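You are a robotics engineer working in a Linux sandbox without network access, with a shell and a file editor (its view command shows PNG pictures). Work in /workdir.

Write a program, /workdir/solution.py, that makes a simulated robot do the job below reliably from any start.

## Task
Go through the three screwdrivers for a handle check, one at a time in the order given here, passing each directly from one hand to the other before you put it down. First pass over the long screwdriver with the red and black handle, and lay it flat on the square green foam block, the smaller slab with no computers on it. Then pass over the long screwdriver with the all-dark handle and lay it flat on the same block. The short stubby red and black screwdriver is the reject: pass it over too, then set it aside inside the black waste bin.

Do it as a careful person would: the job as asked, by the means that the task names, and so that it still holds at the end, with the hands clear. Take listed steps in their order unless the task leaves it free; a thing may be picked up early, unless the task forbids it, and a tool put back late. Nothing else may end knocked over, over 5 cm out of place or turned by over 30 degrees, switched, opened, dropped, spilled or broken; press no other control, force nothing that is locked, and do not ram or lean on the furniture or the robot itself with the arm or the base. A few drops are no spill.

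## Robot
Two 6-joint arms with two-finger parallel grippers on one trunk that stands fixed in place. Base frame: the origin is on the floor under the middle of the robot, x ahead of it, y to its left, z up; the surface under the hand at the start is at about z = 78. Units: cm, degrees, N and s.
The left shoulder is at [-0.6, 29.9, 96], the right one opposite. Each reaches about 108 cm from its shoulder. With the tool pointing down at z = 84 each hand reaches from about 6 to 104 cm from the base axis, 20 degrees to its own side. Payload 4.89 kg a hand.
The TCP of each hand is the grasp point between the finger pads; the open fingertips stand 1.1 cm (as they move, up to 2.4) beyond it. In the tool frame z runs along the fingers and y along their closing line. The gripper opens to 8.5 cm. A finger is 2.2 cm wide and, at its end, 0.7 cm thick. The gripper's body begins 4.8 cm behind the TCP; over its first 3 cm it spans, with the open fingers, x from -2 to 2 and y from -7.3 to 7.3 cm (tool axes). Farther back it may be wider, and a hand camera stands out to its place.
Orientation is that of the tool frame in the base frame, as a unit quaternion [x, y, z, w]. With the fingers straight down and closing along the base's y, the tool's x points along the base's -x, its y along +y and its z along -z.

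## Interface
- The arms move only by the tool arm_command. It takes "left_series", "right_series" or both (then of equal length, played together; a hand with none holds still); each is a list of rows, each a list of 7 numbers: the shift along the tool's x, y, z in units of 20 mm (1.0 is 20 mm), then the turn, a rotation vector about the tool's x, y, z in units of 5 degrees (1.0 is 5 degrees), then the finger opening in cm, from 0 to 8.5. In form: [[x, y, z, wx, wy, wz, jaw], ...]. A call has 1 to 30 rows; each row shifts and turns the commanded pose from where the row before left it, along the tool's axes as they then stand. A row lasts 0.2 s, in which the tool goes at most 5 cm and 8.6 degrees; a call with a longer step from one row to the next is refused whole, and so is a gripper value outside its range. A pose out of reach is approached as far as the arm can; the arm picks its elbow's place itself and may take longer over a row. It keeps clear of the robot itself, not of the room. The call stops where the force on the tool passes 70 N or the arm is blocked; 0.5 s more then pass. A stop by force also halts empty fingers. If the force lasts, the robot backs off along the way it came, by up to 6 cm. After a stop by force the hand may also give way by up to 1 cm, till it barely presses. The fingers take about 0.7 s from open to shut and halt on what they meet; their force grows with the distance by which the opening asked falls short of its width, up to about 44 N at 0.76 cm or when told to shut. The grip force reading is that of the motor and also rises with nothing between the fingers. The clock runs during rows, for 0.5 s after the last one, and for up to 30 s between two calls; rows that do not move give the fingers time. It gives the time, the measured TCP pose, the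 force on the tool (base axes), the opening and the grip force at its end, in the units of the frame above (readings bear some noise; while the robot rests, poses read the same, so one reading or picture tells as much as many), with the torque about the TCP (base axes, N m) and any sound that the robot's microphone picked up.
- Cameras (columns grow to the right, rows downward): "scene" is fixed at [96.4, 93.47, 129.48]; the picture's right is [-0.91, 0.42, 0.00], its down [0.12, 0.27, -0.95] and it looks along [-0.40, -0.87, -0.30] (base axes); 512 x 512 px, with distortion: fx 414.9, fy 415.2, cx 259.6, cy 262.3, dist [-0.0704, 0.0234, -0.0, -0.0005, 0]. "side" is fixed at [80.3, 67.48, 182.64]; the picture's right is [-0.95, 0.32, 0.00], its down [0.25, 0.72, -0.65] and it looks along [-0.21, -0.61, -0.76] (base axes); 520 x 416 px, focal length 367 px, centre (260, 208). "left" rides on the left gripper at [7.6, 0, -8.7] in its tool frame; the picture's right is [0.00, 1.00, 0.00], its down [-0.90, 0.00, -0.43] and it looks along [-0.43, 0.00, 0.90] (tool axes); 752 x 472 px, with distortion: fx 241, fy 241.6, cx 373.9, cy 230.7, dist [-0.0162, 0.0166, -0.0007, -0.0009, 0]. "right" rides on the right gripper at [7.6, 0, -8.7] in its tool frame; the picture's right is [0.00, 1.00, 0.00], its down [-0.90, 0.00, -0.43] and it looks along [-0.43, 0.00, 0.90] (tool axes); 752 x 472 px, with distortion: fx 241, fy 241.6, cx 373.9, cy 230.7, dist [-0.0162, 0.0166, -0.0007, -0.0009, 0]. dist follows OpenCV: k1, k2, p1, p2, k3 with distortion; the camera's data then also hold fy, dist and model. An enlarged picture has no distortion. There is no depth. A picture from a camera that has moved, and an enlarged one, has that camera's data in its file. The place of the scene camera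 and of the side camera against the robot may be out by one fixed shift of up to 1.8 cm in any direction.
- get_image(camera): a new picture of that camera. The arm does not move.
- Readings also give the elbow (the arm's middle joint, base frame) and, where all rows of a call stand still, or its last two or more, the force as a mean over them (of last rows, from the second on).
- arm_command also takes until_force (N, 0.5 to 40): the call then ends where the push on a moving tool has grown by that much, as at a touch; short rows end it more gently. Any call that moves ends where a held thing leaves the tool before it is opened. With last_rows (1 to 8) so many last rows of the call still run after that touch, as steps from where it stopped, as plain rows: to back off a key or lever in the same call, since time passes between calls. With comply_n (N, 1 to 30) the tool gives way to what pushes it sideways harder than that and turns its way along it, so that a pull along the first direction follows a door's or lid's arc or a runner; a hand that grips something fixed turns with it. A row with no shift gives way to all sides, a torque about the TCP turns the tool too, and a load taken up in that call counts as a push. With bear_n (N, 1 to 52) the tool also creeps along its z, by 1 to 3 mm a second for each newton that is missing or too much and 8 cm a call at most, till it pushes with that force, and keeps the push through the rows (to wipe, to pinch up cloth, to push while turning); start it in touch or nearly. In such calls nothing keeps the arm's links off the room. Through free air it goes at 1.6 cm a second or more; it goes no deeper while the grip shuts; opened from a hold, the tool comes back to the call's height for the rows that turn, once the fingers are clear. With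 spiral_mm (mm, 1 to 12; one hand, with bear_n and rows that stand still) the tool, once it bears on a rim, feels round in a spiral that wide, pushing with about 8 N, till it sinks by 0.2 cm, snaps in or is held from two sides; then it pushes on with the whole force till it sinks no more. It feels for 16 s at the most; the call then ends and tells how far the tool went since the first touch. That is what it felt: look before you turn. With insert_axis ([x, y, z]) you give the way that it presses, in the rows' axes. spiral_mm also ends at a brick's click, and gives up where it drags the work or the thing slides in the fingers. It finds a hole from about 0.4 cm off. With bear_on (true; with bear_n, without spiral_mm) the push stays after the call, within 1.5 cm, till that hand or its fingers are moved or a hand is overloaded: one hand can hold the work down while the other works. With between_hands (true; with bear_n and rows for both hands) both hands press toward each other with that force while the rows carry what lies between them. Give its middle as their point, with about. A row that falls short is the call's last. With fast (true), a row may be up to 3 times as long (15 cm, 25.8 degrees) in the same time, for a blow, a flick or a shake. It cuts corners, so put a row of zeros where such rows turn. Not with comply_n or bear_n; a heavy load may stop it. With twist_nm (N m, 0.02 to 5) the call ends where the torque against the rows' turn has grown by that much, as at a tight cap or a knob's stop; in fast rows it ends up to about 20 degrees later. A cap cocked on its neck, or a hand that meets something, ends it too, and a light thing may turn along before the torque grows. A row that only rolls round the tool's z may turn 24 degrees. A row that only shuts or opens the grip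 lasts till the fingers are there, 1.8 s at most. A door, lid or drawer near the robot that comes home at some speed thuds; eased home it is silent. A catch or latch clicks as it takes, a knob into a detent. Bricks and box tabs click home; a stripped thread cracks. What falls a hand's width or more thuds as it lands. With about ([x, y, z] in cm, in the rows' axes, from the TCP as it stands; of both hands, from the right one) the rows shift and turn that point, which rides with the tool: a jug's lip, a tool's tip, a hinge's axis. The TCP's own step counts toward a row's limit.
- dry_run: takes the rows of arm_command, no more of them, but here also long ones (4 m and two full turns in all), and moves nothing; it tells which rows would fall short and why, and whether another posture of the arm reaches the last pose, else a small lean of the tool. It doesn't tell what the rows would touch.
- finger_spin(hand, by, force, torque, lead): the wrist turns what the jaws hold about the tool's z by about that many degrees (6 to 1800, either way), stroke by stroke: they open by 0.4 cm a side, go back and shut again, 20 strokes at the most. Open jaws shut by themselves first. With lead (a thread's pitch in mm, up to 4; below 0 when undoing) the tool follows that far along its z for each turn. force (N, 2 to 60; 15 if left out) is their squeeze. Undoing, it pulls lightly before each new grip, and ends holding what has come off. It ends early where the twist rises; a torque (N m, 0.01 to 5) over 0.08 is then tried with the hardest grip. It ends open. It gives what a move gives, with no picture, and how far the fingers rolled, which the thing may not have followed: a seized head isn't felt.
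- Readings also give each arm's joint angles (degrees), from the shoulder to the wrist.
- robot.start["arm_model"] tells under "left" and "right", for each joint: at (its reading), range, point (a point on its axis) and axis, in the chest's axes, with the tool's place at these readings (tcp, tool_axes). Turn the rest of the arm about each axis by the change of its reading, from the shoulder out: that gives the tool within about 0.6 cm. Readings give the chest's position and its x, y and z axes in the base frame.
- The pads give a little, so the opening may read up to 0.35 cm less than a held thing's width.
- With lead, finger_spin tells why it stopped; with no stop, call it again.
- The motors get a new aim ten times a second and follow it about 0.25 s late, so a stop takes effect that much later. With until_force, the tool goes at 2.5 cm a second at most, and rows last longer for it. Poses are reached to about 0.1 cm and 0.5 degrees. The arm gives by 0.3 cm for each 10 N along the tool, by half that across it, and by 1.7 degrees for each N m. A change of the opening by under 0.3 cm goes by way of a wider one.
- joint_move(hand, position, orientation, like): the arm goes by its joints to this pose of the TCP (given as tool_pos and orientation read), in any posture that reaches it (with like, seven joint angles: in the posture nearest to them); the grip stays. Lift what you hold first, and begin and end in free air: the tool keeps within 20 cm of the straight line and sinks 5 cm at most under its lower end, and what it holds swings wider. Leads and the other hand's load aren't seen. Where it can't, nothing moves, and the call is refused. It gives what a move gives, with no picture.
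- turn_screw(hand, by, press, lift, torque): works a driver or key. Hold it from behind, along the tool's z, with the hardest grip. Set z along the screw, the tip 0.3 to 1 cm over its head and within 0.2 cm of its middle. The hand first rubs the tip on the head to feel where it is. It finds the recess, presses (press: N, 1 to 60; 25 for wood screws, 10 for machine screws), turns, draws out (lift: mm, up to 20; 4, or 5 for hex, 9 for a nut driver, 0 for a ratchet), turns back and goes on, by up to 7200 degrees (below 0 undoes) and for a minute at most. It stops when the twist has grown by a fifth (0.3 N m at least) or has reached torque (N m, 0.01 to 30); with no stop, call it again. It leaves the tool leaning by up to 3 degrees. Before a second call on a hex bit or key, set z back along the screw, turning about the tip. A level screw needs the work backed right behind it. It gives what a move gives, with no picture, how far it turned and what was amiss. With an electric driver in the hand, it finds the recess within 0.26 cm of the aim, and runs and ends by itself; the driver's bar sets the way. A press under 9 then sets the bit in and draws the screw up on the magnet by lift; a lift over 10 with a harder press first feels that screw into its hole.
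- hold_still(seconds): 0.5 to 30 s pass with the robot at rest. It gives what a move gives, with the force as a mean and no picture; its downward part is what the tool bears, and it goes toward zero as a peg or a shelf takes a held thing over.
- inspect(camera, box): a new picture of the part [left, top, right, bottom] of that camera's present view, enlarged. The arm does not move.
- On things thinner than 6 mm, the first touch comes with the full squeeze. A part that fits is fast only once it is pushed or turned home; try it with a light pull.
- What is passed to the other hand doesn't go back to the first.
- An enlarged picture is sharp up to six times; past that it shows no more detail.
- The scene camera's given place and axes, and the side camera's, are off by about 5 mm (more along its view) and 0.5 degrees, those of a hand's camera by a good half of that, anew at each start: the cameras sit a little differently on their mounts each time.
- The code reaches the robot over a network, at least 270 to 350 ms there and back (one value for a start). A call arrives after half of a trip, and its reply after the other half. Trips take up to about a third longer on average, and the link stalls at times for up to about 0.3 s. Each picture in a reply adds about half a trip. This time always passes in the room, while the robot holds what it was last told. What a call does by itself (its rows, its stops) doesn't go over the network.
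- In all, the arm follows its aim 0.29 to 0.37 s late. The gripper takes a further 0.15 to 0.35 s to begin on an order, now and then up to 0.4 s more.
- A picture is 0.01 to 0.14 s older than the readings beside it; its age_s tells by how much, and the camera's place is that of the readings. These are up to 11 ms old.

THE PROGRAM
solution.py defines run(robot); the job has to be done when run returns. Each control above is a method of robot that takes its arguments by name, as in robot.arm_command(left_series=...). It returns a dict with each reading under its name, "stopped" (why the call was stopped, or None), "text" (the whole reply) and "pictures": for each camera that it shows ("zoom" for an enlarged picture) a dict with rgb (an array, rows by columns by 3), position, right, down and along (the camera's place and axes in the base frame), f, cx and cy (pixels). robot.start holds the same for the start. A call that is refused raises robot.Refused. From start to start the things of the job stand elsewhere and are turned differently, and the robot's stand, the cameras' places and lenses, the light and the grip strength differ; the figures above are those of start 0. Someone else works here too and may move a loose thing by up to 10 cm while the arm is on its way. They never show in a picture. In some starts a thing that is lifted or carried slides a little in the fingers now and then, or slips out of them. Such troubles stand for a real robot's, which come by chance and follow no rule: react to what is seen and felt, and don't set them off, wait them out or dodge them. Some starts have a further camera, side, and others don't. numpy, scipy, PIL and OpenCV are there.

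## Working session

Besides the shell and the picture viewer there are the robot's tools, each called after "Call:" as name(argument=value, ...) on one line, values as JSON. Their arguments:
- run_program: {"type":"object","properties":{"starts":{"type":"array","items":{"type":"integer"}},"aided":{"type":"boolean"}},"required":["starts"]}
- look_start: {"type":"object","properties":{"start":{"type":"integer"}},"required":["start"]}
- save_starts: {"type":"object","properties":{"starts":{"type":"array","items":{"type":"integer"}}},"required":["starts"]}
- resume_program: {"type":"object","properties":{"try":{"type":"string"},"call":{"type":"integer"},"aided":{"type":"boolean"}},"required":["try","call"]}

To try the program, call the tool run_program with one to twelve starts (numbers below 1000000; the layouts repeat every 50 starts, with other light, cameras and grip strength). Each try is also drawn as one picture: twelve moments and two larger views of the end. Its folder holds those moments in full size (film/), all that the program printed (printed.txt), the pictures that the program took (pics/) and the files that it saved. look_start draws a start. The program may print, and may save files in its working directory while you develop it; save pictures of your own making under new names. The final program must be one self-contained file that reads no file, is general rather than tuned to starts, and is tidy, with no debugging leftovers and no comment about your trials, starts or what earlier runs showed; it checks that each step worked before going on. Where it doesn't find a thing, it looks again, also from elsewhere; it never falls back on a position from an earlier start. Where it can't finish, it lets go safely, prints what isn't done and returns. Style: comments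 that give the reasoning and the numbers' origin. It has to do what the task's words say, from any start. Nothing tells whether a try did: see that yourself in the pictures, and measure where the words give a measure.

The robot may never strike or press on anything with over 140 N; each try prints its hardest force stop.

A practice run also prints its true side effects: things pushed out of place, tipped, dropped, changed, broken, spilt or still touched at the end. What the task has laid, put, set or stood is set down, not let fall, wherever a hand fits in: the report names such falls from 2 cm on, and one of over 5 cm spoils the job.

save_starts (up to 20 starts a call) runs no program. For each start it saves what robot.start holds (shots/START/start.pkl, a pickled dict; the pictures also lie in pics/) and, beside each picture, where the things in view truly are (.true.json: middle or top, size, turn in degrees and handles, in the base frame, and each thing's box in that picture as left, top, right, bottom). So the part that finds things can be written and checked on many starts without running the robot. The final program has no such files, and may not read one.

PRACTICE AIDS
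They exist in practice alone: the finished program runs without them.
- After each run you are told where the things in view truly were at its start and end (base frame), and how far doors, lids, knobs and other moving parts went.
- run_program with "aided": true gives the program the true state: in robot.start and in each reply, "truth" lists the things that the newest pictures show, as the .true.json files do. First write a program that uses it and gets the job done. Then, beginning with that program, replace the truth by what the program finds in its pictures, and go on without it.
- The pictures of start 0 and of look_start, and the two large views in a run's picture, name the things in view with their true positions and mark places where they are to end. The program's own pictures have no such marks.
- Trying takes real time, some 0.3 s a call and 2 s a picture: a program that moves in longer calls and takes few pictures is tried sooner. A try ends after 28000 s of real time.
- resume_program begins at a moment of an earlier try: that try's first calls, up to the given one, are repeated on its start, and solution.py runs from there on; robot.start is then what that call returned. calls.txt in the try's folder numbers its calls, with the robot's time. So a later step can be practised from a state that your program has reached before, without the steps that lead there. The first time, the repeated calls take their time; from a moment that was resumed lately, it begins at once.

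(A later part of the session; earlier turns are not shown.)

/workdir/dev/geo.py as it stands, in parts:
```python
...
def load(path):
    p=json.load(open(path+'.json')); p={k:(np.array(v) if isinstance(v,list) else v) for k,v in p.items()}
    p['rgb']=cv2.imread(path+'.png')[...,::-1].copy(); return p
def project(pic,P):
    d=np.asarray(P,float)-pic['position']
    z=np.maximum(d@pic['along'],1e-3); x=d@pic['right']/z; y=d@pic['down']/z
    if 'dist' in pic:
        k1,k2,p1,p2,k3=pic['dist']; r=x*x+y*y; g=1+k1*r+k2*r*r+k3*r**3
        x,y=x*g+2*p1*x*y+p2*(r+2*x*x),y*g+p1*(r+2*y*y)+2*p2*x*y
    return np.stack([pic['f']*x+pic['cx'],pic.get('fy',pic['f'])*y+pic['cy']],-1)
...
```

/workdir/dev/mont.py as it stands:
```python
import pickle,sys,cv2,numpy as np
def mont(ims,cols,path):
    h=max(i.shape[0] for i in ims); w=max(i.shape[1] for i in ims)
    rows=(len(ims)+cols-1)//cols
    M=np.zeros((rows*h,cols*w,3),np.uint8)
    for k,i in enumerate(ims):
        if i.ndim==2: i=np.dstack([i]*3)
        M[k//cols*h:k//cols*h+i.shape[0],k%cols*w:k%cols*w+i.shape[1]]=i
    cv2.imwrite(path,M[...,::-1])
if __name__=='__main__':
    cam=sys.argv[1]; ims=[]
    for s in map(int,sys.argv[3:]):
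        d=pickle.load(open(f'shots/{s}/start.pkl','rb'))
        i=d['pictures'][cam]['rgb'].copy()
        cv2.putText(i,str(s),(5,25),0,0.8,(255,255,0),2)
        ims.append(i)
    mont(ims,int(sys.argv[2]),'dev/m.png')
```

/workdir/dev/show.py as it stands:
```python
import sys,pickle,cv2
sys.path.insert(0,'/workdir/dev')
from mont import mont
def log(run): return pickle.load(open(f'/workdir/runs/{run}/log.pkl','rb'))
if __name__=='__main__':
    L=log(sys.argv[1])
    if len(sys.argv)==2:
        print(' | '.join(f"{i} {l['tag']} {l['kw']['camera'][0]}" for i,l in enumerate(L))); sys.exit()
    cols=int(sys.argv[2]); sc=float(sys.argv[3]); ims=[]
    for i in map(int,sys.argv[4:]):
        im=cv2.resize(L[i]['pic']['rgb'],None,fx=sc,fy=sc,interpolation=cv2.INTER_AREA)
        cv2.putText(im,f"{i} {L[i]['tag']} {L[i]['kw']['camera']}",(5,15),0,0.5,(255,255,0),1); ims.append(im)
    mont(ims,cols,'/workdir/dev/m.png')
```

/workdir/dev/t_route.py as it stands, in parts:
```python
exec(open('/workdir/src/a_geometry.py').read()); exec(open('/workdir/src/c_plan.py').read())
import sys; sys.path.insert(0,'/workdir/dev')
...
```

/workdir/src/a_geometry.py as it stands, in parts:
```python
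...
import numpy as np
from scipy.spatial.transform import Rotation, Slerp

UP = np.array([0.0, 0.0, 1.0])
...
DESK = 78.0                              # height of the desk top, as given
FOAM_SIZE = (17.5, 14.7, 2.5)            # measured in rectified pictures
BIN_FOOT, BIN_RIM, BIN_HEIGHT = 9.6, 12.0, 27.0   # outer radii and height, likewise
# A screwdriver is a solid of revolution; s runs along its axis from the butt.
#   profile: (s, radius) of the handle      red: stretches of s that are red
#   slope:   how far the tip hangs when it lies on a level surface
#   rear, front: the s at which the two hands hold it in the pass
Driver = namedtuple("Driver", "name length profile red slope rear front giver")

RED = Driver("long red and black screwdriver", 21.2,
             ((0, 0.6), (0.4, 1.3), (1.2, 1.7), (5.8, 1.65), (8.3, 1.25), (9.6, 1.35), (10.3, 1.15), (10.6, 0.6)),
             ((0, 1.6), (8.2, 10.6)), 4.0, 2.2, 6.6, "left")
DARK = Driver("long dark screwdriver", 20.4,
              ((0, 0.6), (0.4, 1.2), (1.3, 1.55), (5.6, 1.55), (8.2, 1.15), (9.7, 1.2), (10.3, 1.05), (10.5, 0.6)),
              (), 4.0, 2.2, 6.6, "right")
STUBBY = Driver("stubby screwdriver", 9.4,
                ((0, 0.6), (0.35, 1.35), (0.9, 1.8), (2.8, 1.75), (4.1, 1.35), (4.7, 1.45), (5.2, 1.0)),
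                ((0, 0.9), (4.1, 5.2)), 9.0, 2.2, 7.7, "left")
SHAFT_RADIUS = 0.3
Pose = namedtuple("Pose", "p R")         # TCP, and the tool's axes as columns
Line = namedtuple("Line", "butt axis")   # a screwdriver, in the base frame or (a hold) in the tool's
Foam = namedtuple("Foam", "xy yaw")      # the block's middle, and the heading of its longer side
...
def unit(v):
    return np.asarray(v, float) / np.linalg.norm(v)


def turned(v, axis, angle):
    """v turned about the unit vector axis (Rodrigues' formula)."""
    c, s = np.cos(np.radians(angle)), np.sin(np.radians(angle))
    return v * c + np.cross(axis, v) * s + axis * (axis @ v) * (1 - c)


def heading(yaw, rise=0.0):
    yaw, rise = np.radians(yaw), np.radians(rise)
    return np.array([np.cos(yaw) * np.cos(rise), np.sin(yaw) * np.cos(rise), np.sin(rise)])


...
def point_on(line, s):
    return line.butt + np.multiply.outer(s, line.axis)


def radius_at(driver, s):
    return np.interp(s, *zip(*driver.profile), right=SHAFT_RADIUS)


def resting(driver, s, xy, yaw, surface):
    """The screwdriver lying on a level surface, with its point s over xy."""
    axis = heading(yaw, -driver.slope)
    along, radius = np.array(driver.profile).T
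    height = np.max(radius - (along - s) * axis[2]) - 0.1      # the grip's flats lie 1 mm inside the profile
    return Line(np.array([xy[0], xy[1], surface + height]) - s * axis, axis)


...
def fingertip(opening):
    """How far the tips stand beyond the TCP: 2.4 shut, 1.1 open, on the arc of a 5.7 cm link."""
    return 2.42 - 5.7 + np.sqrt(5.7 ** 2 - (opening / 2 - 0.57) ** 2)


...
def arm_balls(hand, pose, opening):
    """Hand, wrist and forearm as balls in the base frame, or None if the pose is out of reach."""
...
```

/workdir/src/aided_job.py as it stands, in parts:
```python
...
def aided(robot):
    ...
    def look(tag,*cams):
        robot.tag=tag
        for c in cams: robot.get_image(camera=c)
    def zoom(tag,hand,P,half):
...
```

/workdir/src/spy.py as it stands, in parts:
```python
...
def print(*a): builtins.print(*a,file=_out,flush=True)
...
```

```bash
cd /workdir; python3 dev/show.py 008_start9; python3 dev/show.py 008_start9 3 0.66 0 1 5 6 7 8 9 14 15 16 17 20
```

```text
0 survey l | 1 survey r | 2 zoom flat l | 3 zoom cross r | 4 zoom stubby r | 5 hover flat l | 6 close flat l | 7 lifted flat l | 8 offer flat l | 9 offer flat r | 10 both flat r | 11 both flat s | 12 taken flat l | 13 taken flat r | 14 overfoam flat l | 15 overfoam flat r | 16 down flat r | 17 done flat r | 18 after flat l | 19 after flat r | 20 hover cross r | 21 close cross r | 22 lifted cross r | 23 offer cross r | 24 offer cross l | 25 both cross l | 26 both cross s | 27 taken cross r | 28 taken cross l | 29 overfoam cross r | 30 overfoam cross l | 31 down cross l | 32 done cross l | 33 after cross r | 34 after cross l | 35 hover stubby l | 36 close stubby l | 37 lifted stubby l | 38 offer stubby l | 39 offer stubby r | 40 both stubby r | 41 both stubby s | 42 taken stubby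 l | 43 taken stubby r | 44 overbin stubby l | 45 overbin stubby r | 46 inbin stubby r | 47 done stubby r | 48 after stubby l | 49 after stubby r
```

View /workdir/dev/m.png

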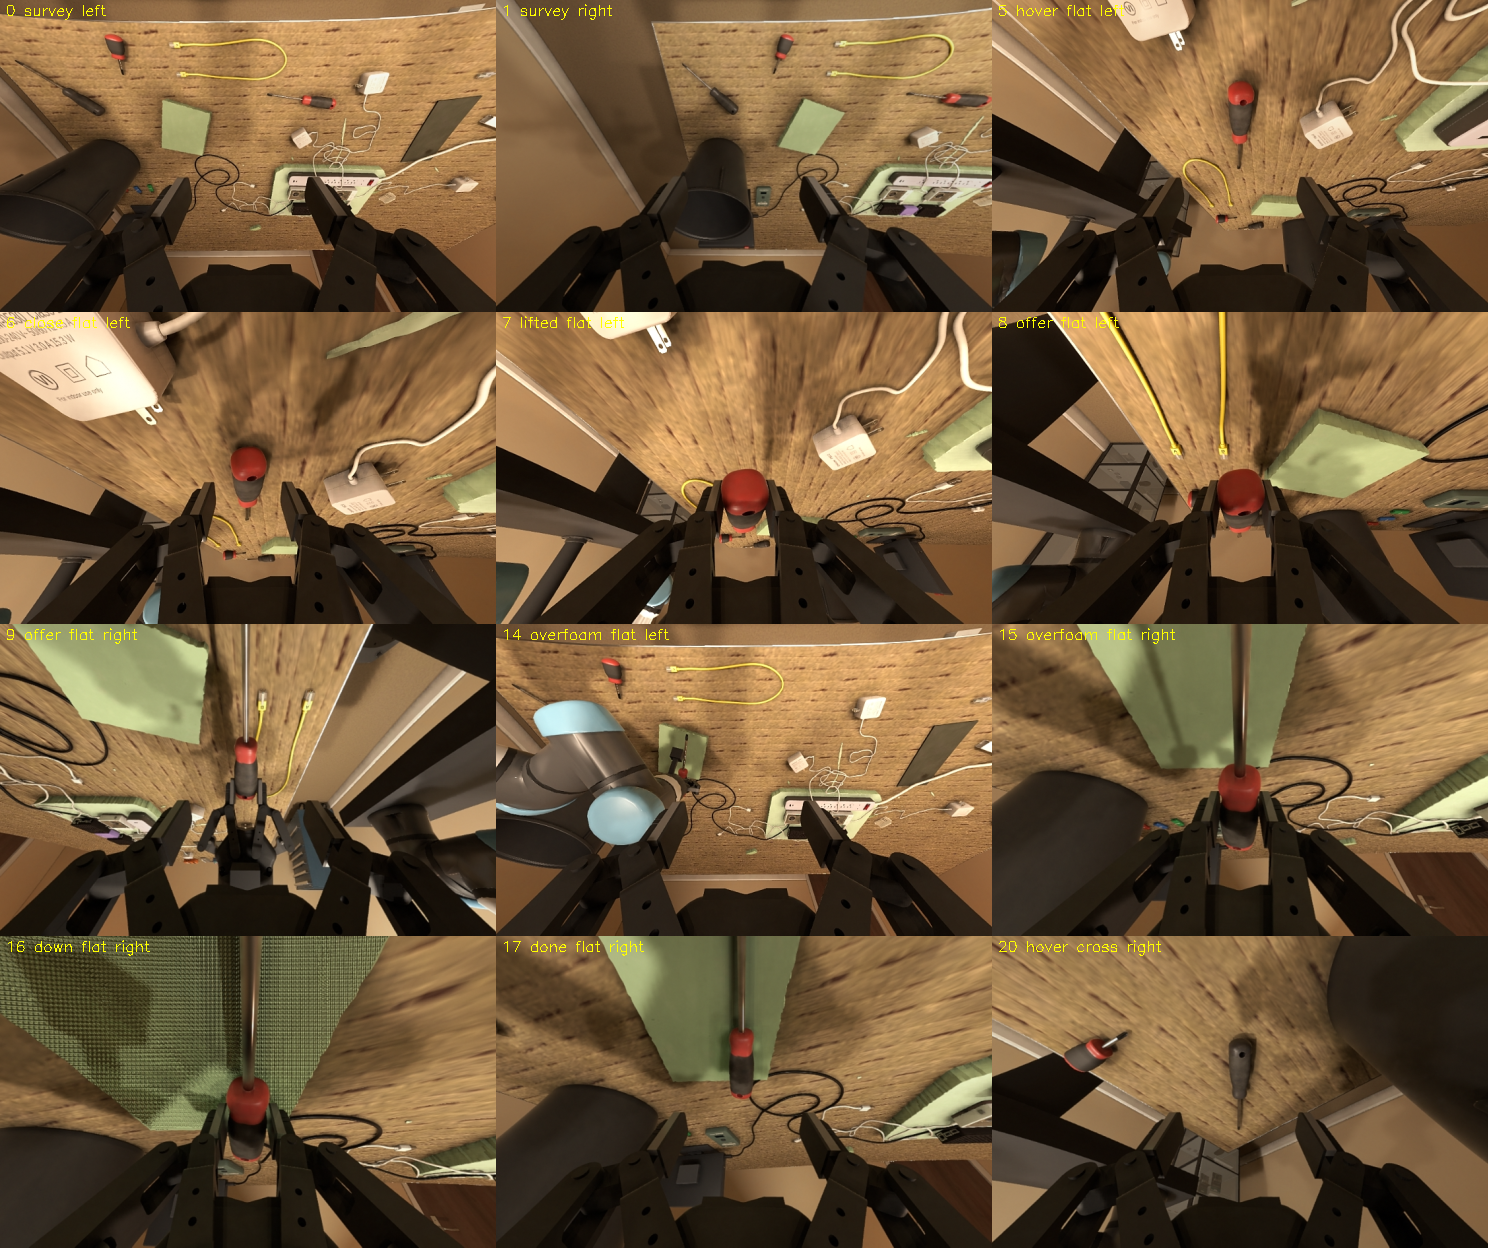

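```bash
cd /workdir; cat > dev/data.py <<'EOF'
import sys,pickle,glob,numpy as np
sys.path.insert(0,'/workdir/dev')
exec(open('/workdir/src/a_geometry.py').read())
from geo import project as gproject
from mont import mont
np.set_printoptions(precision=2,suppress=True,linewidth=170)
DRV={'flat':RED,'cross':DARK,'stubby':STUBBY}
RUNS=sorted(glob.glob('/workdir/runs/00[78]_*'))
def log(run): return pickle.load(open((run if run[0]=='/' else '/workdir/runs/'+run)+'/log.pkl','rb'))
def rpose(l,h): return Pose(np.array(l['readings'][h+'_tool_pos']),Rotation.from_quat(l['readings'][h+'_orientation']).as_matrix())
def true_line(l,k):
    d=DRV[k]; o=l['T'][k]; c=np.array(o['centre']); h=np.array(o['handles'][0])
    if o['tilt']==0 and c[2]<82.2 and (c[2]<79.7 or c[2]>81.9): return resting(d,d.length/2,c[:2],o['yaw'],DESK if c[2]<80.5 else DESK+2.5)
    a=unit(c-h); a=heading(o['yaw'],np.degrees(np.arcsin(a[2])))
    side=unit(np.cross(a,UP)); a=turned(a,side,-d.slope*np.cos(np.radians(o['tilt'])))
    return Line(h-a*(d.length/2-np.linalg.norm(c-h)),a)
def true_foam(l): return Foam(np.array(l['T']['foam']['centre'][:2]),l['T']['foam']['yaw']+79)
def true_bin(l): return np.array(l['T']['waste']['centre'][:2])
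EOF
cat > dev/t_col.py <<'EOF'
from data import *
def feat(rgb):
    x=np.log(np.asarray(rgb,float)+6); return np.stack([x[...,1],x[...,0]-x[...,1],x[...,1]-x[...,2]],-1)
def samp(pic,P):
    uv=gproject(pic,P); ok=(uv[:,0]>2)&(uv[:,0]<749)&(uv[:,1]>2)&(uv[:,1]<265)&((P-pic['position'])@pic['along']>1)
    im=cv2.GaussianBlur(pic['rgb'].astype(np.float32),(0,0),0.8)
    return im[uv[ok,1].round().astype(int),uv[ok,0].round().astype(int)]
S={k:[] for k in('wood','red','dark','cross','foam','bin','shaft')}
rng=np.random.default_rng(0)
for run in RUNS:
    L=log(run); ref={}
    row=[]
    for l in L:
        cam=l['kw']['camera']; pic=l['pic']
        if cam=='scene' or l['call']!='get_image': continue
        W=np.c_[rng.uniform(48,70,3000),rng.uniform(-35,45,3000),np.full(3000,78.)]
        w=samp(pic,W)
        if l['tag']=='survey' and cam not in ref: ref[cam]=np.median(feat(w),0); row.append(np.median(w,0).round())
        t=l['tag'].split()
        if t[0] in('hover','close','after') and len(w)>100 and cam=='left' and t[1]=='flat': row.append((np.median(feat(w),0)-ref[cam]).round(2))
        if t[0] not in('survey','hover','close'): continue
        add=lambda k,x: S[k].append(feat(x)-ref[cam])
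        def surf(k,ss):
            ln=true_line(l,k); P=point_on(ln,np.array(ss)); v=pic['position']-P; v-=np.outer(v@ln.axis,ln.axis); v/=np.linalg.norm(v,axis=1)[:,None]; n=np.cross(v,ln.axis)
            r=radius_at(DRV[k],np.array(ss))[:,None]
            return np.vstack([P+r*(np.cos(a)*v+np.sin(a)*n) for a in((-.5,0,.5) if ss[0]<11 else (0,))])
        if t[0]!='survey':
            k=t[1]
            if k=='flat': add('red',samp(pic,surf(k,[0.4,0.7,9.2,9.6]))); add('dark',samp(pic,surf(k,[3,4,5,6])))
            if k=='cross': add('cross',samp(pic,surf(k,[1,2.5,3,4,5,6,8,9])))
            if k=='stubby': add('dark',samp(pic,surf(k,[2,2.5,3])))
            else: add('shaft',samp(pic,surf(k,[13,14,15,16,17,18])))
            c=point_on(true_line(l,k),5); a=rng.uniform(0,6.3,200); Q=np.c_[c[0]+np.cos(a)*rng.uniform(6,9,200),c[1]+np.sin(a)*rng.uniform(6,9,200),np.full(200,78.)]
            add('wood',samp(pic,Q))
        else:
            f=true_foam(l); add('foam',samp(pic,np.c_[f.xy+rng.uniform(-4.5,4.5,(60,2)),np.full(60,80.5)]))
            add('bin',samp(pic,np.c_[true_bin(l)+rng.uniform(-4,4,(60,2)),rng.uniform(84,98,60)]))
    print(run[-9:],*row)
for k,v in S.items():
    v=np.vstack(v); print(k,len(v),*[n+str(np.percentile(v[:,i],[1,10,50,90,99]).round(2)) for i,n in enumerate('Lab')])
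pickle.dump({k:np.vstack(v) for k,v in S.items()},open('/tmp/cols.pkl','wb'))
cols=dict(wood=(200,140,60),red=(255,0,0),dark=(0,0,0),cross=(0,0,255),foam=(0,200,0),bin=(150,0,150),shaft=(0,200,200))
ims=[]
for i,j in((1,2),(2,0),(1,0)):
    im=np.full((500,500,3),255,np.uint8); rg={0:(-2.4,1.0),1:(-0.8,1.4),2:(-0.9,0.7)}
    for k,v in S.items():
        v=np.vstack(v); v=v[rng.permutation(len(v))[:3000]]
        for p in v: cv2.circle(im,(int((p[i]-rg[i][0])/(rg[i][1]-rg[i][0])*500),int(500-(p[j]-rg[j][0])/(rg[j][1]-rg[j][0])*500)),1,cols[k],-1)
    cv2.putText(im,'x=%s %s y=%s %s'%('Lab'[i],rg[i],'Lab'[j],rg[j]),(5,15),0,0.5,(0,0,0),1); ims.append(im)
mont(ims,3,'/workdir/dev/m.png')
EOF
cd dev; python3 t_col.py
```

```text
07_start0 [196. 147.  93.] [204. 154. 100.] [ 0.07 -0.    0.  ] [-0.16  0.01  0.  ] [-0.07  0.    0.  ]
07_start1 [186. 135.  83.] [183. 143.  91.] [ 0.09 -0.01 -0.  ] [ 0.11 -0.01 -0.01] [-0.07  0.    0.  ]
07_start2 [178. 136.  87.] [175. 133.  84.] [-0.1   0.01  0.  ] [-0.13  0.02  0.01] [-0.03  0.01  0.  ] [-0.23  0.02  0.01] [-0.04  0.    0.  ]
07_start3 [185. 137.  85.] [178. 136.  88.] [-0.14  0.01  0.01] [-0.32  0.03  0.01] [-0.04  0.    0.  ]
07_start4 [173. 138.  95.] [192. 146.  94.] [-0.05  0.    0.01] [-0.17  0.02  0.  ] [-0.08  0.    0.  ]
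07_start5 [164. 121.  76.] [206. 152.  94.] [-0.12  0.01  0.01] [-0.25  0.02  0.01] [ 0.08  0.   -0.  ]
8_start10 [167. 133.  87.] [197. 144.  89.] [-0.07  0.    0.  ] [-0.15  0.02  0.01] [-0.13  0.01  0.  ]
8_start11 [166. 125.  78.] [177. 127.  77.] [-0.21  0.03  0.01] [-0.52  0.04  0.02] [-0.1   0.01  0.  ]
8_start12 [212. 155.  95.] [203. 142.  84.] [ 0.04 -0.01  0.  ] [-0.25  0.02  0.  ] [-0.13  0.01  0.01]
8_start13 [210. 156.  98.] [198. 147.  92.] [-0.05 -0.    0.  ] [-0.11 -0.    0.  ] [-0.1   0.01  0.  ]
8_start14 [201. 149.  92.] [196. 143.  87.] [-0.11  0.    0.01] [-0.28  0.02  0.01] [-0.11  0.01  0.  ]
8_start15 [183. 135.  84.] [187. 137.  81.] [-0.22  0.02  0.  ] [-0.36  0.03  0.02] [-0.12  0.01  0.  ]
8_start23 [181. 141.  88.] [158. 119.  75.] [ 0.03 -0.   -0.01] [-0.03  0.    0.  ]
8_start33 [181. 131.  79.] [191. 143.  87.] [-0.01 -0.    0.  ] [-0.08  0.02 -0.  ] [-0.01  0.    0.  ]
08_start6 [145. 110.  69.] [213. 167. 108.] [ 0.06  0.01 -0.  ] [-0.21  0.02  0.01] [0.01 0.   0.  ]
08_start7 [202. 154.  95.] [190. 142.  88.] [-0.09  0.01  0.01] [-0.21  0.02  0.01] [-0.06  0.    0.  ]
08_start8 [186. 140.  89.] [182. 136.  84.] [-0.09 -0.01 -0.  ] [-0.16  0.01  0.01] [-0.21  0.01  0.01]
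08_start9 [175. 133.  81.] [170. 134.  86.] [-0.01 -0.    0.01] [-0.04  0.01 -0.01] [0.03 0.   0.  ]
wood 18302 L[-1.69 -0.88 -0.21  0.07  0.21] a[-0.09 -0.01  0.02  0.07  0.26] b[-0.24 -0.03  0.    0.05  0.28]
red 323 L[-1.98 -1.11 -0.52 -0.17  0.01] a[0.03 0.24 0.56 0.76 0.99] b[-0.29 -0.27 -0.2  -0.07  0.09]
dark 587 L[-1.73 -1.03 -0.66 -0.45 -0.3 ] a[-0.12 -0.11 -0.09 -0.06 -0.  ] b[-0.27 -0.26 -0.24 -0.2  -0.12]
cross 580 L[-2.15 -1.6  -0.82 -0.4  -0.09] a[-0.14 -0.1  -0.07  0.02  0.1 ] b[-0.3  -0.26 -0.22 -0.08  0.12]
foam 2238 L[0.16 0.2  0.25 0.38 0.45] a[-0.29 -0.28 -0.27 -0.26 -0.26] b[-0.09 -0.08 -0.06 -0.05 -0.03]
bin 1249 L[-2.47 -1.61 -1.26 -1.16 -1.09] a[-0.14 -0.09 -0.05 -0.01  0.05] b[-0.33 -0.28 -0.17 -0.1   0.04]
shaft 270 L[-1.05 -0.87 -0.37  0.05  0.35] a[-0.21 -0.09  0.01  0.07  0.09] b[-0.38 -0.23 -0.05  0.06  0.12]
```

View /workdir/dev/m.png

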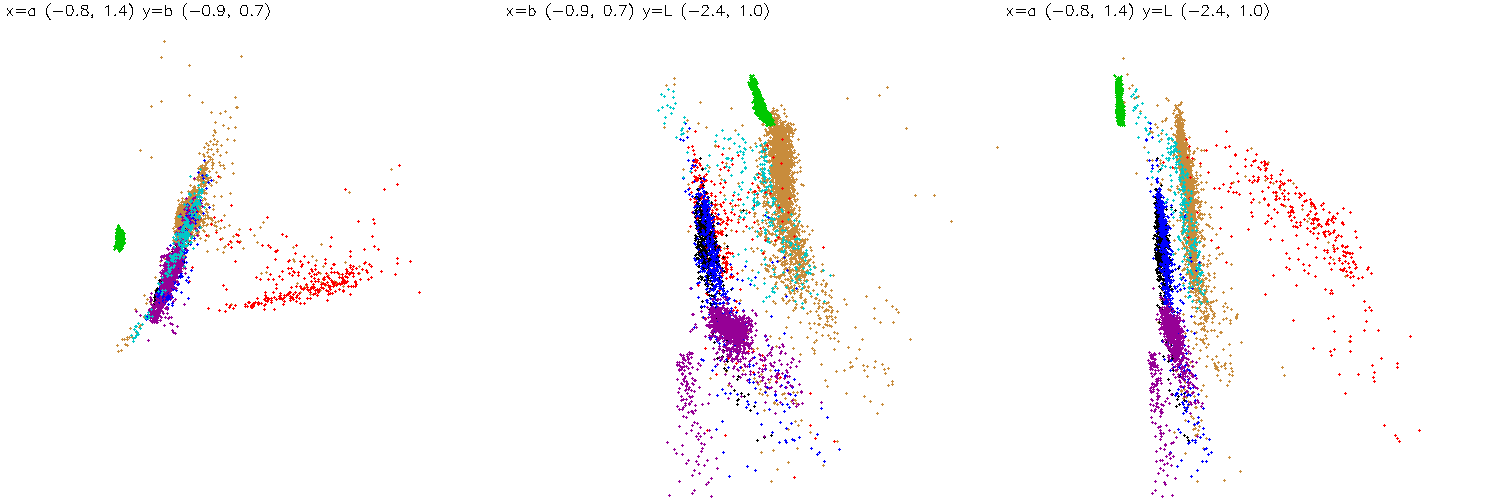

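```bash
cd /workdir; cat > src/d_vision.py <<'EOF'


# ---------------------------------------------------------------------------
# Seeing. Only the hand cameras are used: they are always there, and can be
# moved until nothing is in the way. A thing is first searched for in a map of
# the desk, then its shape is fitted to the pixels.
# ---------------------------------------------------------------------------

def soft(x):
    return 0.5 + 0.5 * np.tanh(x / 2)


def log_colours(picture):
    """Brightness, red against green, green against blue. Shade changes mostly the first."""
    r, g, b = np.log(cv2.GaussianBlur(picture["rgb"].astype(np.float32), (0, 0), 0.8) + 6).transpose(2, 0, 1)
    return np.dstack([g, r - g, g - b])


def project(picture, points):
    """Pixels of base-frame points, and whether they are in the picture."""
    x, y, z = np.moveaxis((points - picture["position"]) @ camera_axes(picture), -1, 0)
    x, y = (np.clip(v / np.maximum(z, 0.1), -2, 2) for v in (x, y))
    k1, k2, p1, p2, k3 = picture.get("dist", np.zeros(5))
    rr = x * x + y * y
    gain = 1 + rr * (k1 + rr * (k2 + rr * k3))
    u = picture["cx"] + picture["f"] * (x * gain + 2 * p1 * x * y + p2 * (rr + 2 * x * x))
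    v = picture["cy"] + picture.get("fy", picture["f"]) * (y * gain + 2 * p2 * x * y + p1 * (rr + 2 * y * y))
    height, width = picture["rgb"].shape[:2]
    return np.stack([u, v], -1), (z > 0.1) & (u >= 0) & (u <= width - 1) & (v >= 0) & (v <= height - 1)


def camera_axes(picture):
    return np.c_[picture["right"], picture["down"], picture["along"]]


def wood_colour(picture):
    """The camera's rendering of the desk, most of whose middle is bare."""
    x, y = np.meshgrid(np.arange(50.0, 72.0), np.arange(-30.0, 40.0))
    pixels, seen = project(picture, np.dstack([x, y, np.full_like(x, DESK)]))
    u, v = pixels[seen].astype(int).T
    return np.median(log_colours(picture)[v, u], axis=0)


def hand_boxes(opening):
    """Fingers, their links and the palm as boxes (low, high) in the tool frame, a little oversize."""
    half = opening / 2
    boxes = [((-2.1, -7.4, -9.0), (2.1, 7.4, -5.3))]
    for k in (-1, 1):
        boxes += [((-1.3, k * (half - 0.1), -2.6), (1.3, k * (half + 1.5), fingertip(opening) + 0.2)),
                  ((-2.1, k * (min(half, 3.0) - 0.2), -6.0), (2.1, k * min(7.4, half + 4.5), -1.2))]
    return np.array(boxes)


def past_balls(origin, rays, balls):
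    """For each ray and ball: how far along the ray it comes closest, and the square of that distance."""
    to = balls[:, :3] - origin
    along = np.maximum(rays @ to.T, 0)
    return along, np.maximum(np.sum(to * to, axis=1) - along ** 2, 0)


def past_bin(origin, rays, centre):
    """By how much each ray misses the bin; below 0 where it hits."""
    fall = np.minimum(rays[:, 2], -1e-3)
    rim, foot = ((z - origin[2]) / fall for z in (DESK + BIN_HEIGHT, DESK))
    flat, to = rays[:, :2], centre - origin[:2]
    closest = np.clip(flat @ to / (np.sum(flat * flat, axis=1) + 1e-9), np.maximum(rim, 0), foot)
    miss = []
    for t in (np.maximum(rim, 0), closest, foot):
        radius = np.interp(origin[2] + t * fall, (DESK, DESK + BIN_HEIGHT), (BIN_FOOT, BIN_RIM))
        miss.append(np.linalg.norm(flat * t[:, None] - to, axis=1) - radius)
    return np.min(miss, axis=0)


class View:
    """A picture, with how red, dark and green each pixel is, and what of the robot is in it."""

    def __init__(self, picture, wood, camera, hands):
        """hands: for each hand, its pose, its opening and its arm's balls."""
        self.picture, self.camera, self.hands = picture, camera, hands
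        self.origin = np.array(picture["position"], float)
        # Against wood, (light, a, b) measure about (-0.5, 0.55, -0.2) on the red
        # plastic, (-0.7, -0.08, -0.23) on the grips and (0.25, -0.27, -0.06) on the
        # foam. Wood itself lies along a = b / 2, and gets warmer in deep shade.
        light, a, b = (log_colours(picture) - wood).transpose(2, 0, 1)
        tint = a - b / 2
        red = soft((tint - 0.25) / 0.04)
        green = soft((-0.13 - tint) / 0.025) * soft((b + 0.2) / 0.03) * soft((0.25 - b) / 0.04) * soft((light + 1.5) / 0.1)
        grey = soft((-0.115 - b + 0.16 * np.maximum(0, -0.6 - light)) / 0.025) * soft((-0.1 - light) / 0.06)
        dark = np.maximum(grey, soft((-1.7 - light) / 0.1)) * (1 - red) * (1 - green)
        self.colours = np.dstack([red, dark, green]).astype(np.float32)

    def hidden(self, rays, bin_xy):
        """Rays that meet the robot or the bin: both are as dark as a handle."""
        hit = np.zeros(len(rays), bool) if bin_xy is None else past_bin(self.origin, rays, bin_xy) < 0.8
        for hand, (pose, opening, balls) in self.hands.items():
            local = rays @ pose.R + 1e-9
            for box in hand_boxes(opening):
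                t = (box - (self.origin - pose.p) @ pose.R)[:, None] / local
                hit |= np.maximum(t.min(axis=0).max(axis=1), 0) < t.max(axis=0).min(axis=1)
            if hand != self.camera:
                hit |= np.any(past_balls(self.origin, rays, balls[6:])[1] < (balls[6:, 3] + 0.3) ** 2, axis=1)
        return hit

    def on_level(self, x, y, z, bin_xy):
        """The colours on a grid of points at height z, and how well each point is seen."""
        points = np.dstack([x, y, np.full_like(x, z)])
        pixels, seen = project(self.picture, points)
        rays = (points - self.origin)[seen]
        distance = np.linalg.norm(rays, axis=1)
        weight = np.zeros(x.shape)
        weight[seen] = ~self.hidden(rays / distance[:, None], bin_xy) * (np.abs(rays[:, 2]) / distance) ** 4
        return cv2.remap(self.colours, pixels.astype(np.float32), None, cv2.INTER_LINEAR), weight

    def around(self, balls, bin_xy, count=3000):
        """Unhidden rays through some balls, about count of them: rays, colours, and the angle between neighbours."""
        corners = balls[:, None, :3] + balls[:, None, 3:] * np.vstack([np.eye(3), -np.eye(3)])
        height, width = self.colours.shape[:2]
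        pixels = project(self.picture, corners.reshape(-1, 3))[0]
        low, high = np.maximum(pixels.min(axis=0), 0), np.minimum(pixels.max(axis=0), (width - 1, height - 1))
        if np.any(high - low < 2):
            return np.zeros((0, 3)), np.zeros((0, 3)), 1.0
        stride = max(0.5, np.sqrt(np.prod(high - low) / count))
        grid = np.dstack(np.meshgrid(*(np.arange(a, b, stride) for a, b in zip(low, high)))).astype(np.float32)
        colours = cv2.remap(cv2.GaussianBlur(self.colours, (0, 0), stride / 2), grid, None, cv2.INTER_LINEAR)
        p = self.picture
        lens = np.array([[p["f"], 0, p["cx"]], [0, p.get("fy", p["f"]), p["cy"]], [0, 0, 1]], float)
        flat = cv2.undistortPoints(grid.reshape(-1, 1, 2), lens, np.array(p.get("dist", np.zeros(5)), float))[:, 0]
        rays = np.c_[flat, np.ones(len(flat))] @ camera_axes(p).T
        rays /= np.linalg.norm(rays, axis=1)[:, None]
        keep = np.any(past_balls(self.origin, rays, balls)[1] < balls[:, 3] ** 2, axis=1) & ~self.hidden(rays, bin_xy)
        return rays[keep], colours.reshape(-1, 3)[keep], max(stride, 1.0) / p["f"]


Fit = namedtuple("Fit", "found match seen")


def fit_shape(views, shape, guess, spread, bin_xy, reach):
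    """Least-squares fit of a shape's parameters to the pixels, from a guess that is good to about spread.

    shape.balls(p) bounds it; shape.paint(p, origin, rays, blur) gives the
    colours that it would show. The first round looks reach cm beyond the guess
    with soft edges, the second close round the result with sharp ones.
    The match is the overlap of painted and seen colour over their union, and
    seen is the area of the shape that was in view (cm^2).
    """
    guess, spread = np.array(guess, float), np.array(spread, float)
    found = guess
    for margin, least_blur in ((reach + 0.8, reach / 5), (0.8, 0.0)):
        balls = shape.balls(found) + [0, 0, 0, margin]
        patches = []
        for view in views:
            rays, colours, pitch = view.around(balls, bin_xy)
            if len(rays) > 30:
                size = pitch * np.linalg.norm(balls[:, :3].mean(axis=0) - view.origin)
                patches.append((view.origin, rays, max(least_blur, 0.6 * size), *shape.observed(colours), size))
        if not patches:
            return Fit(guess, 0.0, 0.0)

        def misfit(steps):
            p = guess + spread * steps
            return np.concatenate([0.1 * steps] + [
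                ((shape.paint(p, origin, rays, blur) - colours) * trust).ravel() * np.sqrt(3 / len(rays))
                for origin, rays, blur, colours, trust, _ in patches])

        steps = least_squares(misfit, (found - guess) / spread, x_scale=1 / spread.clip(0.01) * shape.scale,
                              ftol=1e-3, max_nfev=25).x
        found = guess + spread * steps
    both = either = seen = 0.0
    for origin, rays, blur, colours, trust, size in patches:
        painted = shape.paint(found, origin, rays, blur) * trust
        both += np.minimum(painted, colours * trust).sum() * size ** 2
        either += np.maximum(painted, colours * trust).sum() * size ** 2
        seen = max(seen, painted.sum() * size ** 2)
    return Fit(found, both / (either + 1e-9), seen)


class HandleShape:
    """A screwdriver's handle, moved from a given line: along it, aside, up, in yaw and in rise, about the point s."""
    scale = np.array([1, 1, 1, 10, 10])

    def __init__(self, driver, line, s, aside):
        self.driver, self.line, self.s, self.aside = driver, line, s, aside
        # The largest balls that fit into the handle make up its outline to 2 mm.
        end = driver.profile[-1][0]
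        self.along = np.arange(1.0, end - 0.6, 0.45)
        self.radius = np.minimum(radius_at(driver, self.along), np.minimum(self.along, end - self.along) + 0.1)

    def moved(self, p):
        up = np.cross(self.line.axis, self.aside)
        axis = np.c_[self.line.axis, self.aside, up] @ heading(p[3], p[4])
        return Line(point_on(self.line, self.s + p[0]) + p[1] * self.aside + p[2] * up - self.s * axis, axis)

    def balls(self, p):
        return np.c_[point_on(self.moved(p), self.along), self.radius]

    def observed(self, colours):
        return colours[:, :2], 1.0

    def paint(self, p, origin, rays, blur):
        line = self.moved(p)
        along, squared = past_balls(origin, rays, self.balls(p))
        miss = np.sqrt(squared) - self.radius
        cover = soft(-miss.min(axis=1) / blur)
        depth = along - np.sqrt(np.maximum(self.radius ** 2 - squared, 0))
        first = np.argmin(depth + 50 * np.maximum(miss, 0), axis=1)
        s = (origin - line.butt) @ line.axis + depth[np.arange(len(rays)), first] * (rays @ line.axis)
        red = redness(self.driver, s, blur)
        return np.c_[cover * red, cover * (1 - red)]


def redness(driver, s, blur):
    """1 where the handle is red: at both ends, if at all."""
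    if driver.grip is None:
        return np.zeros_like(s)
    return soft((driver.grip[0] - s) / blur) + soft((s - driver.grip[1]) / blur)


class FoamShape:
    """The block at (x, y, yaw). What lies on it hides it, so red and dark pixels don't count."""
    scale = np.array([1, 1, 7])

    def balls(self, p):
        corners = itertools.product((-5.5, 0, 5.5), (-4.1, 0, 4.1))
        return np.array([[*(p[:2] + a * heading(p[2])[:2] + b * heading(p[2] + 90)[:2]), DESK + 1.2, 4.9]
                         for a, b in corners])

    def observed(self, colours):
        return colours[:, 2], np.clip(1 - colours[:, 0] - colours[:, 1], 0, 1)

    def paint(self, p, origin, rays, blur):
        axes, miss = np.c_[heading(p[2]), heading(p[2] + 90)][:2], []
        for z in DESK + FOAM_SIZE[2] * np.array([0, 0.5, 1]):
            hit = origin[:2] + rays[:, :2] * ((z - origin[2]) / np.minimum(rays[:, 2:], -1e-3))
            miss.append(np.max(np.abs((hit - p[:2]) @ axes) - np.array(FOAM_SIZE[:2]) / 2, axis=1))
        return soft(-np.min(miss, axis=0) / blur)


class BinShape:
    """The bin at (x, y): dark inside and out."""
    scale = np.array([1, 1])

    def balls(self, p):
        return np.array([[*p, DESK + z, BIN_RIM + 2.5] for z in (5, 10, 15, 20, 24)])

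    def observed(self, colours):
        return colours[:, 1], 1.0

    def paint(self, p, origin, rays, blur):
        return soft(-past_bin(origin, rays, p) / blur)


CELL = 0.4
MAP_X, MAP_Y = np.meshgrid(np.arange(28.0, 104.0, CELL), np.arange(-66.0, 64.0, CELL))   # all that a hand can reach


def desk_map(views, z, bin_xy):
    """Red, dark and green on the level z, mostly from the view that looks down on each place most steeply."""
    levels = [view.on_level(MAP_X, MAP_Y, z, bin_xy) for view in views]
    total = sum(weight for _, weight in levels) + 1e-6
    return (sum(colours * weight[..., None] for colours, weight in levels) / total[..., None]).astype(np.float32)


def best_places(maps, stencil, size, yaws, count):
    """Where a stencil fits the maps best, as (score, xy, yaw); stencil(along, across) gives one weight per map."""
    x, y = np.meshgrid(*[np.arange(-int(size / CELL), int(size / CELL) + 1) * CELL] * 2)
    scores = []
    for yaw in yaws:
        c, s, _ = heading(yaw)
        scores.append(sum(cv2.filter2D(layer, -1, weights.astype(np.float32), borderType=cv2.BORDER_CONSTANT)
                          for layer, weights in zip(maps, stencil(c * x + s * y, c * y - s * x))))
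    best, turn = np.max(scores, axis=0), np.argmax(scores, axis=0)
    places = []
    for _ in range(count):
        at = np.unravel_index(np.argmax(best), best.shape)
        places.append((best[at], np.array([MAP_X[at], MAP_Y[at]]), yaws[turn[at]]))
        best[np.hypot(MAP_X - MAP_X[at], MAP_Y - MAP_Y[at]) < 5] = -1
    return places


def handle_places(colours, driver):
    """Likely places of a handle's middle: its own colours within its outline, and neither round it."""
    end = driver.profile[-1][0]

    def stencil(along, across):
        s = along + end / 2
        outside = np.maximum(np.abs(across) - radius_at(driver, np.clip(s, 1.0, end - 0.5)), np.abs(along) - end / 2)
        inside, ring = outside < 0, (outside > 0.8) & (outside < 2.0)
        red = redness(driver, s, 0.2)
        parts = [inside * red, inside * (1 - red)]
        if driver.grip is None:
            return [-1.0 * inside / inside.sum() - ring / ring.sum(), inside / inside.sum() - 1.5 * ring / ring.sum()]
        return [0.5 * part / part.sum() - 0.25 * other / other.sum() - ring / ring.sum()
                for part, other in (parts, parts[::-1])]

    return best_places([colours[..., 0], colours[..., 1]], stencil, end / 2 + 3, range(0, 360, 12), 3)


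def foam_places(colours):
    """Likely places of the block: green within its outline and not round it, which rules out the larger slab."""
    def stencil(along, across):
        outside = np.maximum(np.abs(along) - FOAM_SIZE[0] / 2, np.abs(across) - FOAM_SIZE[1] / 2)
        inside, ring = outside < 0, (outside > 1.5) & (outside < 4.0)
        return [inside / inside.sum() - 2.0 * ring / ring.sum()]

    return best_places([colours[..., 2]], stencil, 16, range(0, 180, 10), 2)


def bin_place(views):
    """The rough place of the bin: where dark shows at every height of it, and not round its foot."""
    x, y = np.meshgrid(*[np.arange(-45, 46) * CELL] * 2)
    r = np.hypot(x, y)
    disc, ring = r < BIN_FOOT, (r > BIN_RIM + 1) & (r < BIN_RIM + 5)
    dark = np.min([desk_map(views, DESK + z, None)[..., 1] for z in (1, 10, 20)], axis=0)
    return best_places([dark], lambda *_: [disc / disc.sum() - 0.5 * ring / ring.sum()], 18, [0], 1)[0][1]


def fit_lying(views, driver, line, bin_xy, reach, level=True):
    """A lying screwdriver's line, refined; unless level, its height and slope are in doubt too."""
    shape = HandleShape(driver, line, driver.profile[-1][0] / 2, unit(np.cross(UP, line.axis)))
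    fit = fit_shape(views, shape, np.zeros(5), (3, 3, 0.01, 30, 0.1) if level else (3, 3, 1.5, 30, 12), bin_xy, reach)
    return fit._replace(found=shape.moved(fit.found))
EOF
python3 - <<'EOF'
a=open('/workdir/src/a_geometry.py').read()
a=a.replace("from scipy.spatial","from scipy.optimize import least_squares\nfrom scipy.spatial")
a=a.replace("#   profile: (s, radius) of the handle      red: stretches of s that are red","#   profile: (s, radius) of the handle\n#   grip:    the dark stretch of s between a red butt and a red collar, if it has them")
a=a.replace('"name length profile red slope','"name length profile grip slope')
a=a.replace("((0, 1.6), (8.2, 10.6)), 4.0","(1.6, 8.2), 4.0").replace("(), 4.0","None, 4.0").replace("((0, 0.9), (4.1, 5.2)), 9.0","(0.9, 4.1), 9.0")
open('/workdir/src/a_geometry.py','w').write(a)
EOF
cat > dev/vis.py <<'EOF'
from data import *
exec(open('/workdir/src/c_plan.py').read()); exec(open('/workdir/src/d_vision.py').read())
def woods(L):
    w={}
    for l in L:
        if l['call']=='get_image' and l['kw']['camera'] in('left','right') and l['kw']['camera'] not in w: w[l['kw']['camera']]=wood_colour(l['pic'])
    return w
def view(l,W):
    hands={}
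    for h in('left','right'):
        p=rpose(l,h); w=l['readings'][h+'_width']; hands[h]=(p,w,arm_balls(h,p,w))
    return View(l['pic'],W[l['kw']['camera']],l['kw']['camera'],hands)
def allrays(v):
    p=v.picture; g=np.dstack(np.meshgrid(np.arange(0,p['rgb'].shape[1],2.),np.arange(0,p['rgb'].shape[0],2.))).astype(np.float32)
    lens=np.array([[p["f"],0,p["cx"]],[0,p.get("fy",p["f"]),p["cy"]],[0,0,1]],float)
    flat=cv2.undistortPoints(g.reshape(-1,1,2),lens,np.array(p.get("dist",np.zeros(5)),float))[:,0]
    r=np.c_[flat,np.ones(len(flat))]@camera_axes(p).T; return r/np.linalg.norm(r,axis=1)[:,None],g.shape[:2]
def classpic(v,b=None):
    r,sh=allrays(v); hid=v.hidden(r,b).reshape(sh)
    c=v.colours[::2,::2]; im=np.dstack([c[...,0]+c[...,1]*0.9,c[...,2]+c[...,1]*0.9,c[...,1]*0.9])*255
    im[hid]=im[hid]*0.5+np.array([0,0,120]); return im.clip(0,255).astype(np.uint8)
def label(im,t): im=np.ascontiguousarray(im); cv2.putText(im,t,(3,12),0,0.42,(255,255,0),1); return im
def pick(L,tag,cam=None,i=0): return [l for l in L if l['tag']==tag and (cam is None or l['kw']['camera']==cam)][i]
EOF
cd dev; cat > t_cls.py <<'EOF'
from vis import *
L=log(sys.argv[1]); W=woods(L); ims=[]
for i in map(int,sys.argv[2:]):
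    v=view(L[i],W); ims+=[label(cv2.resize(L[i]['pic']['rgb'],None,fx=.5,fy=.5,interpolation=cv2.INTER_AREA),L[i]['tag']),classpic(v,true_bin(L[i]))]
mont(ims,4,'m.png')
EOF
python3 t_cls.py 008_start9 0 1 6 8 9 15 21 23 24 30 39 45
```

```text
(no output)
```

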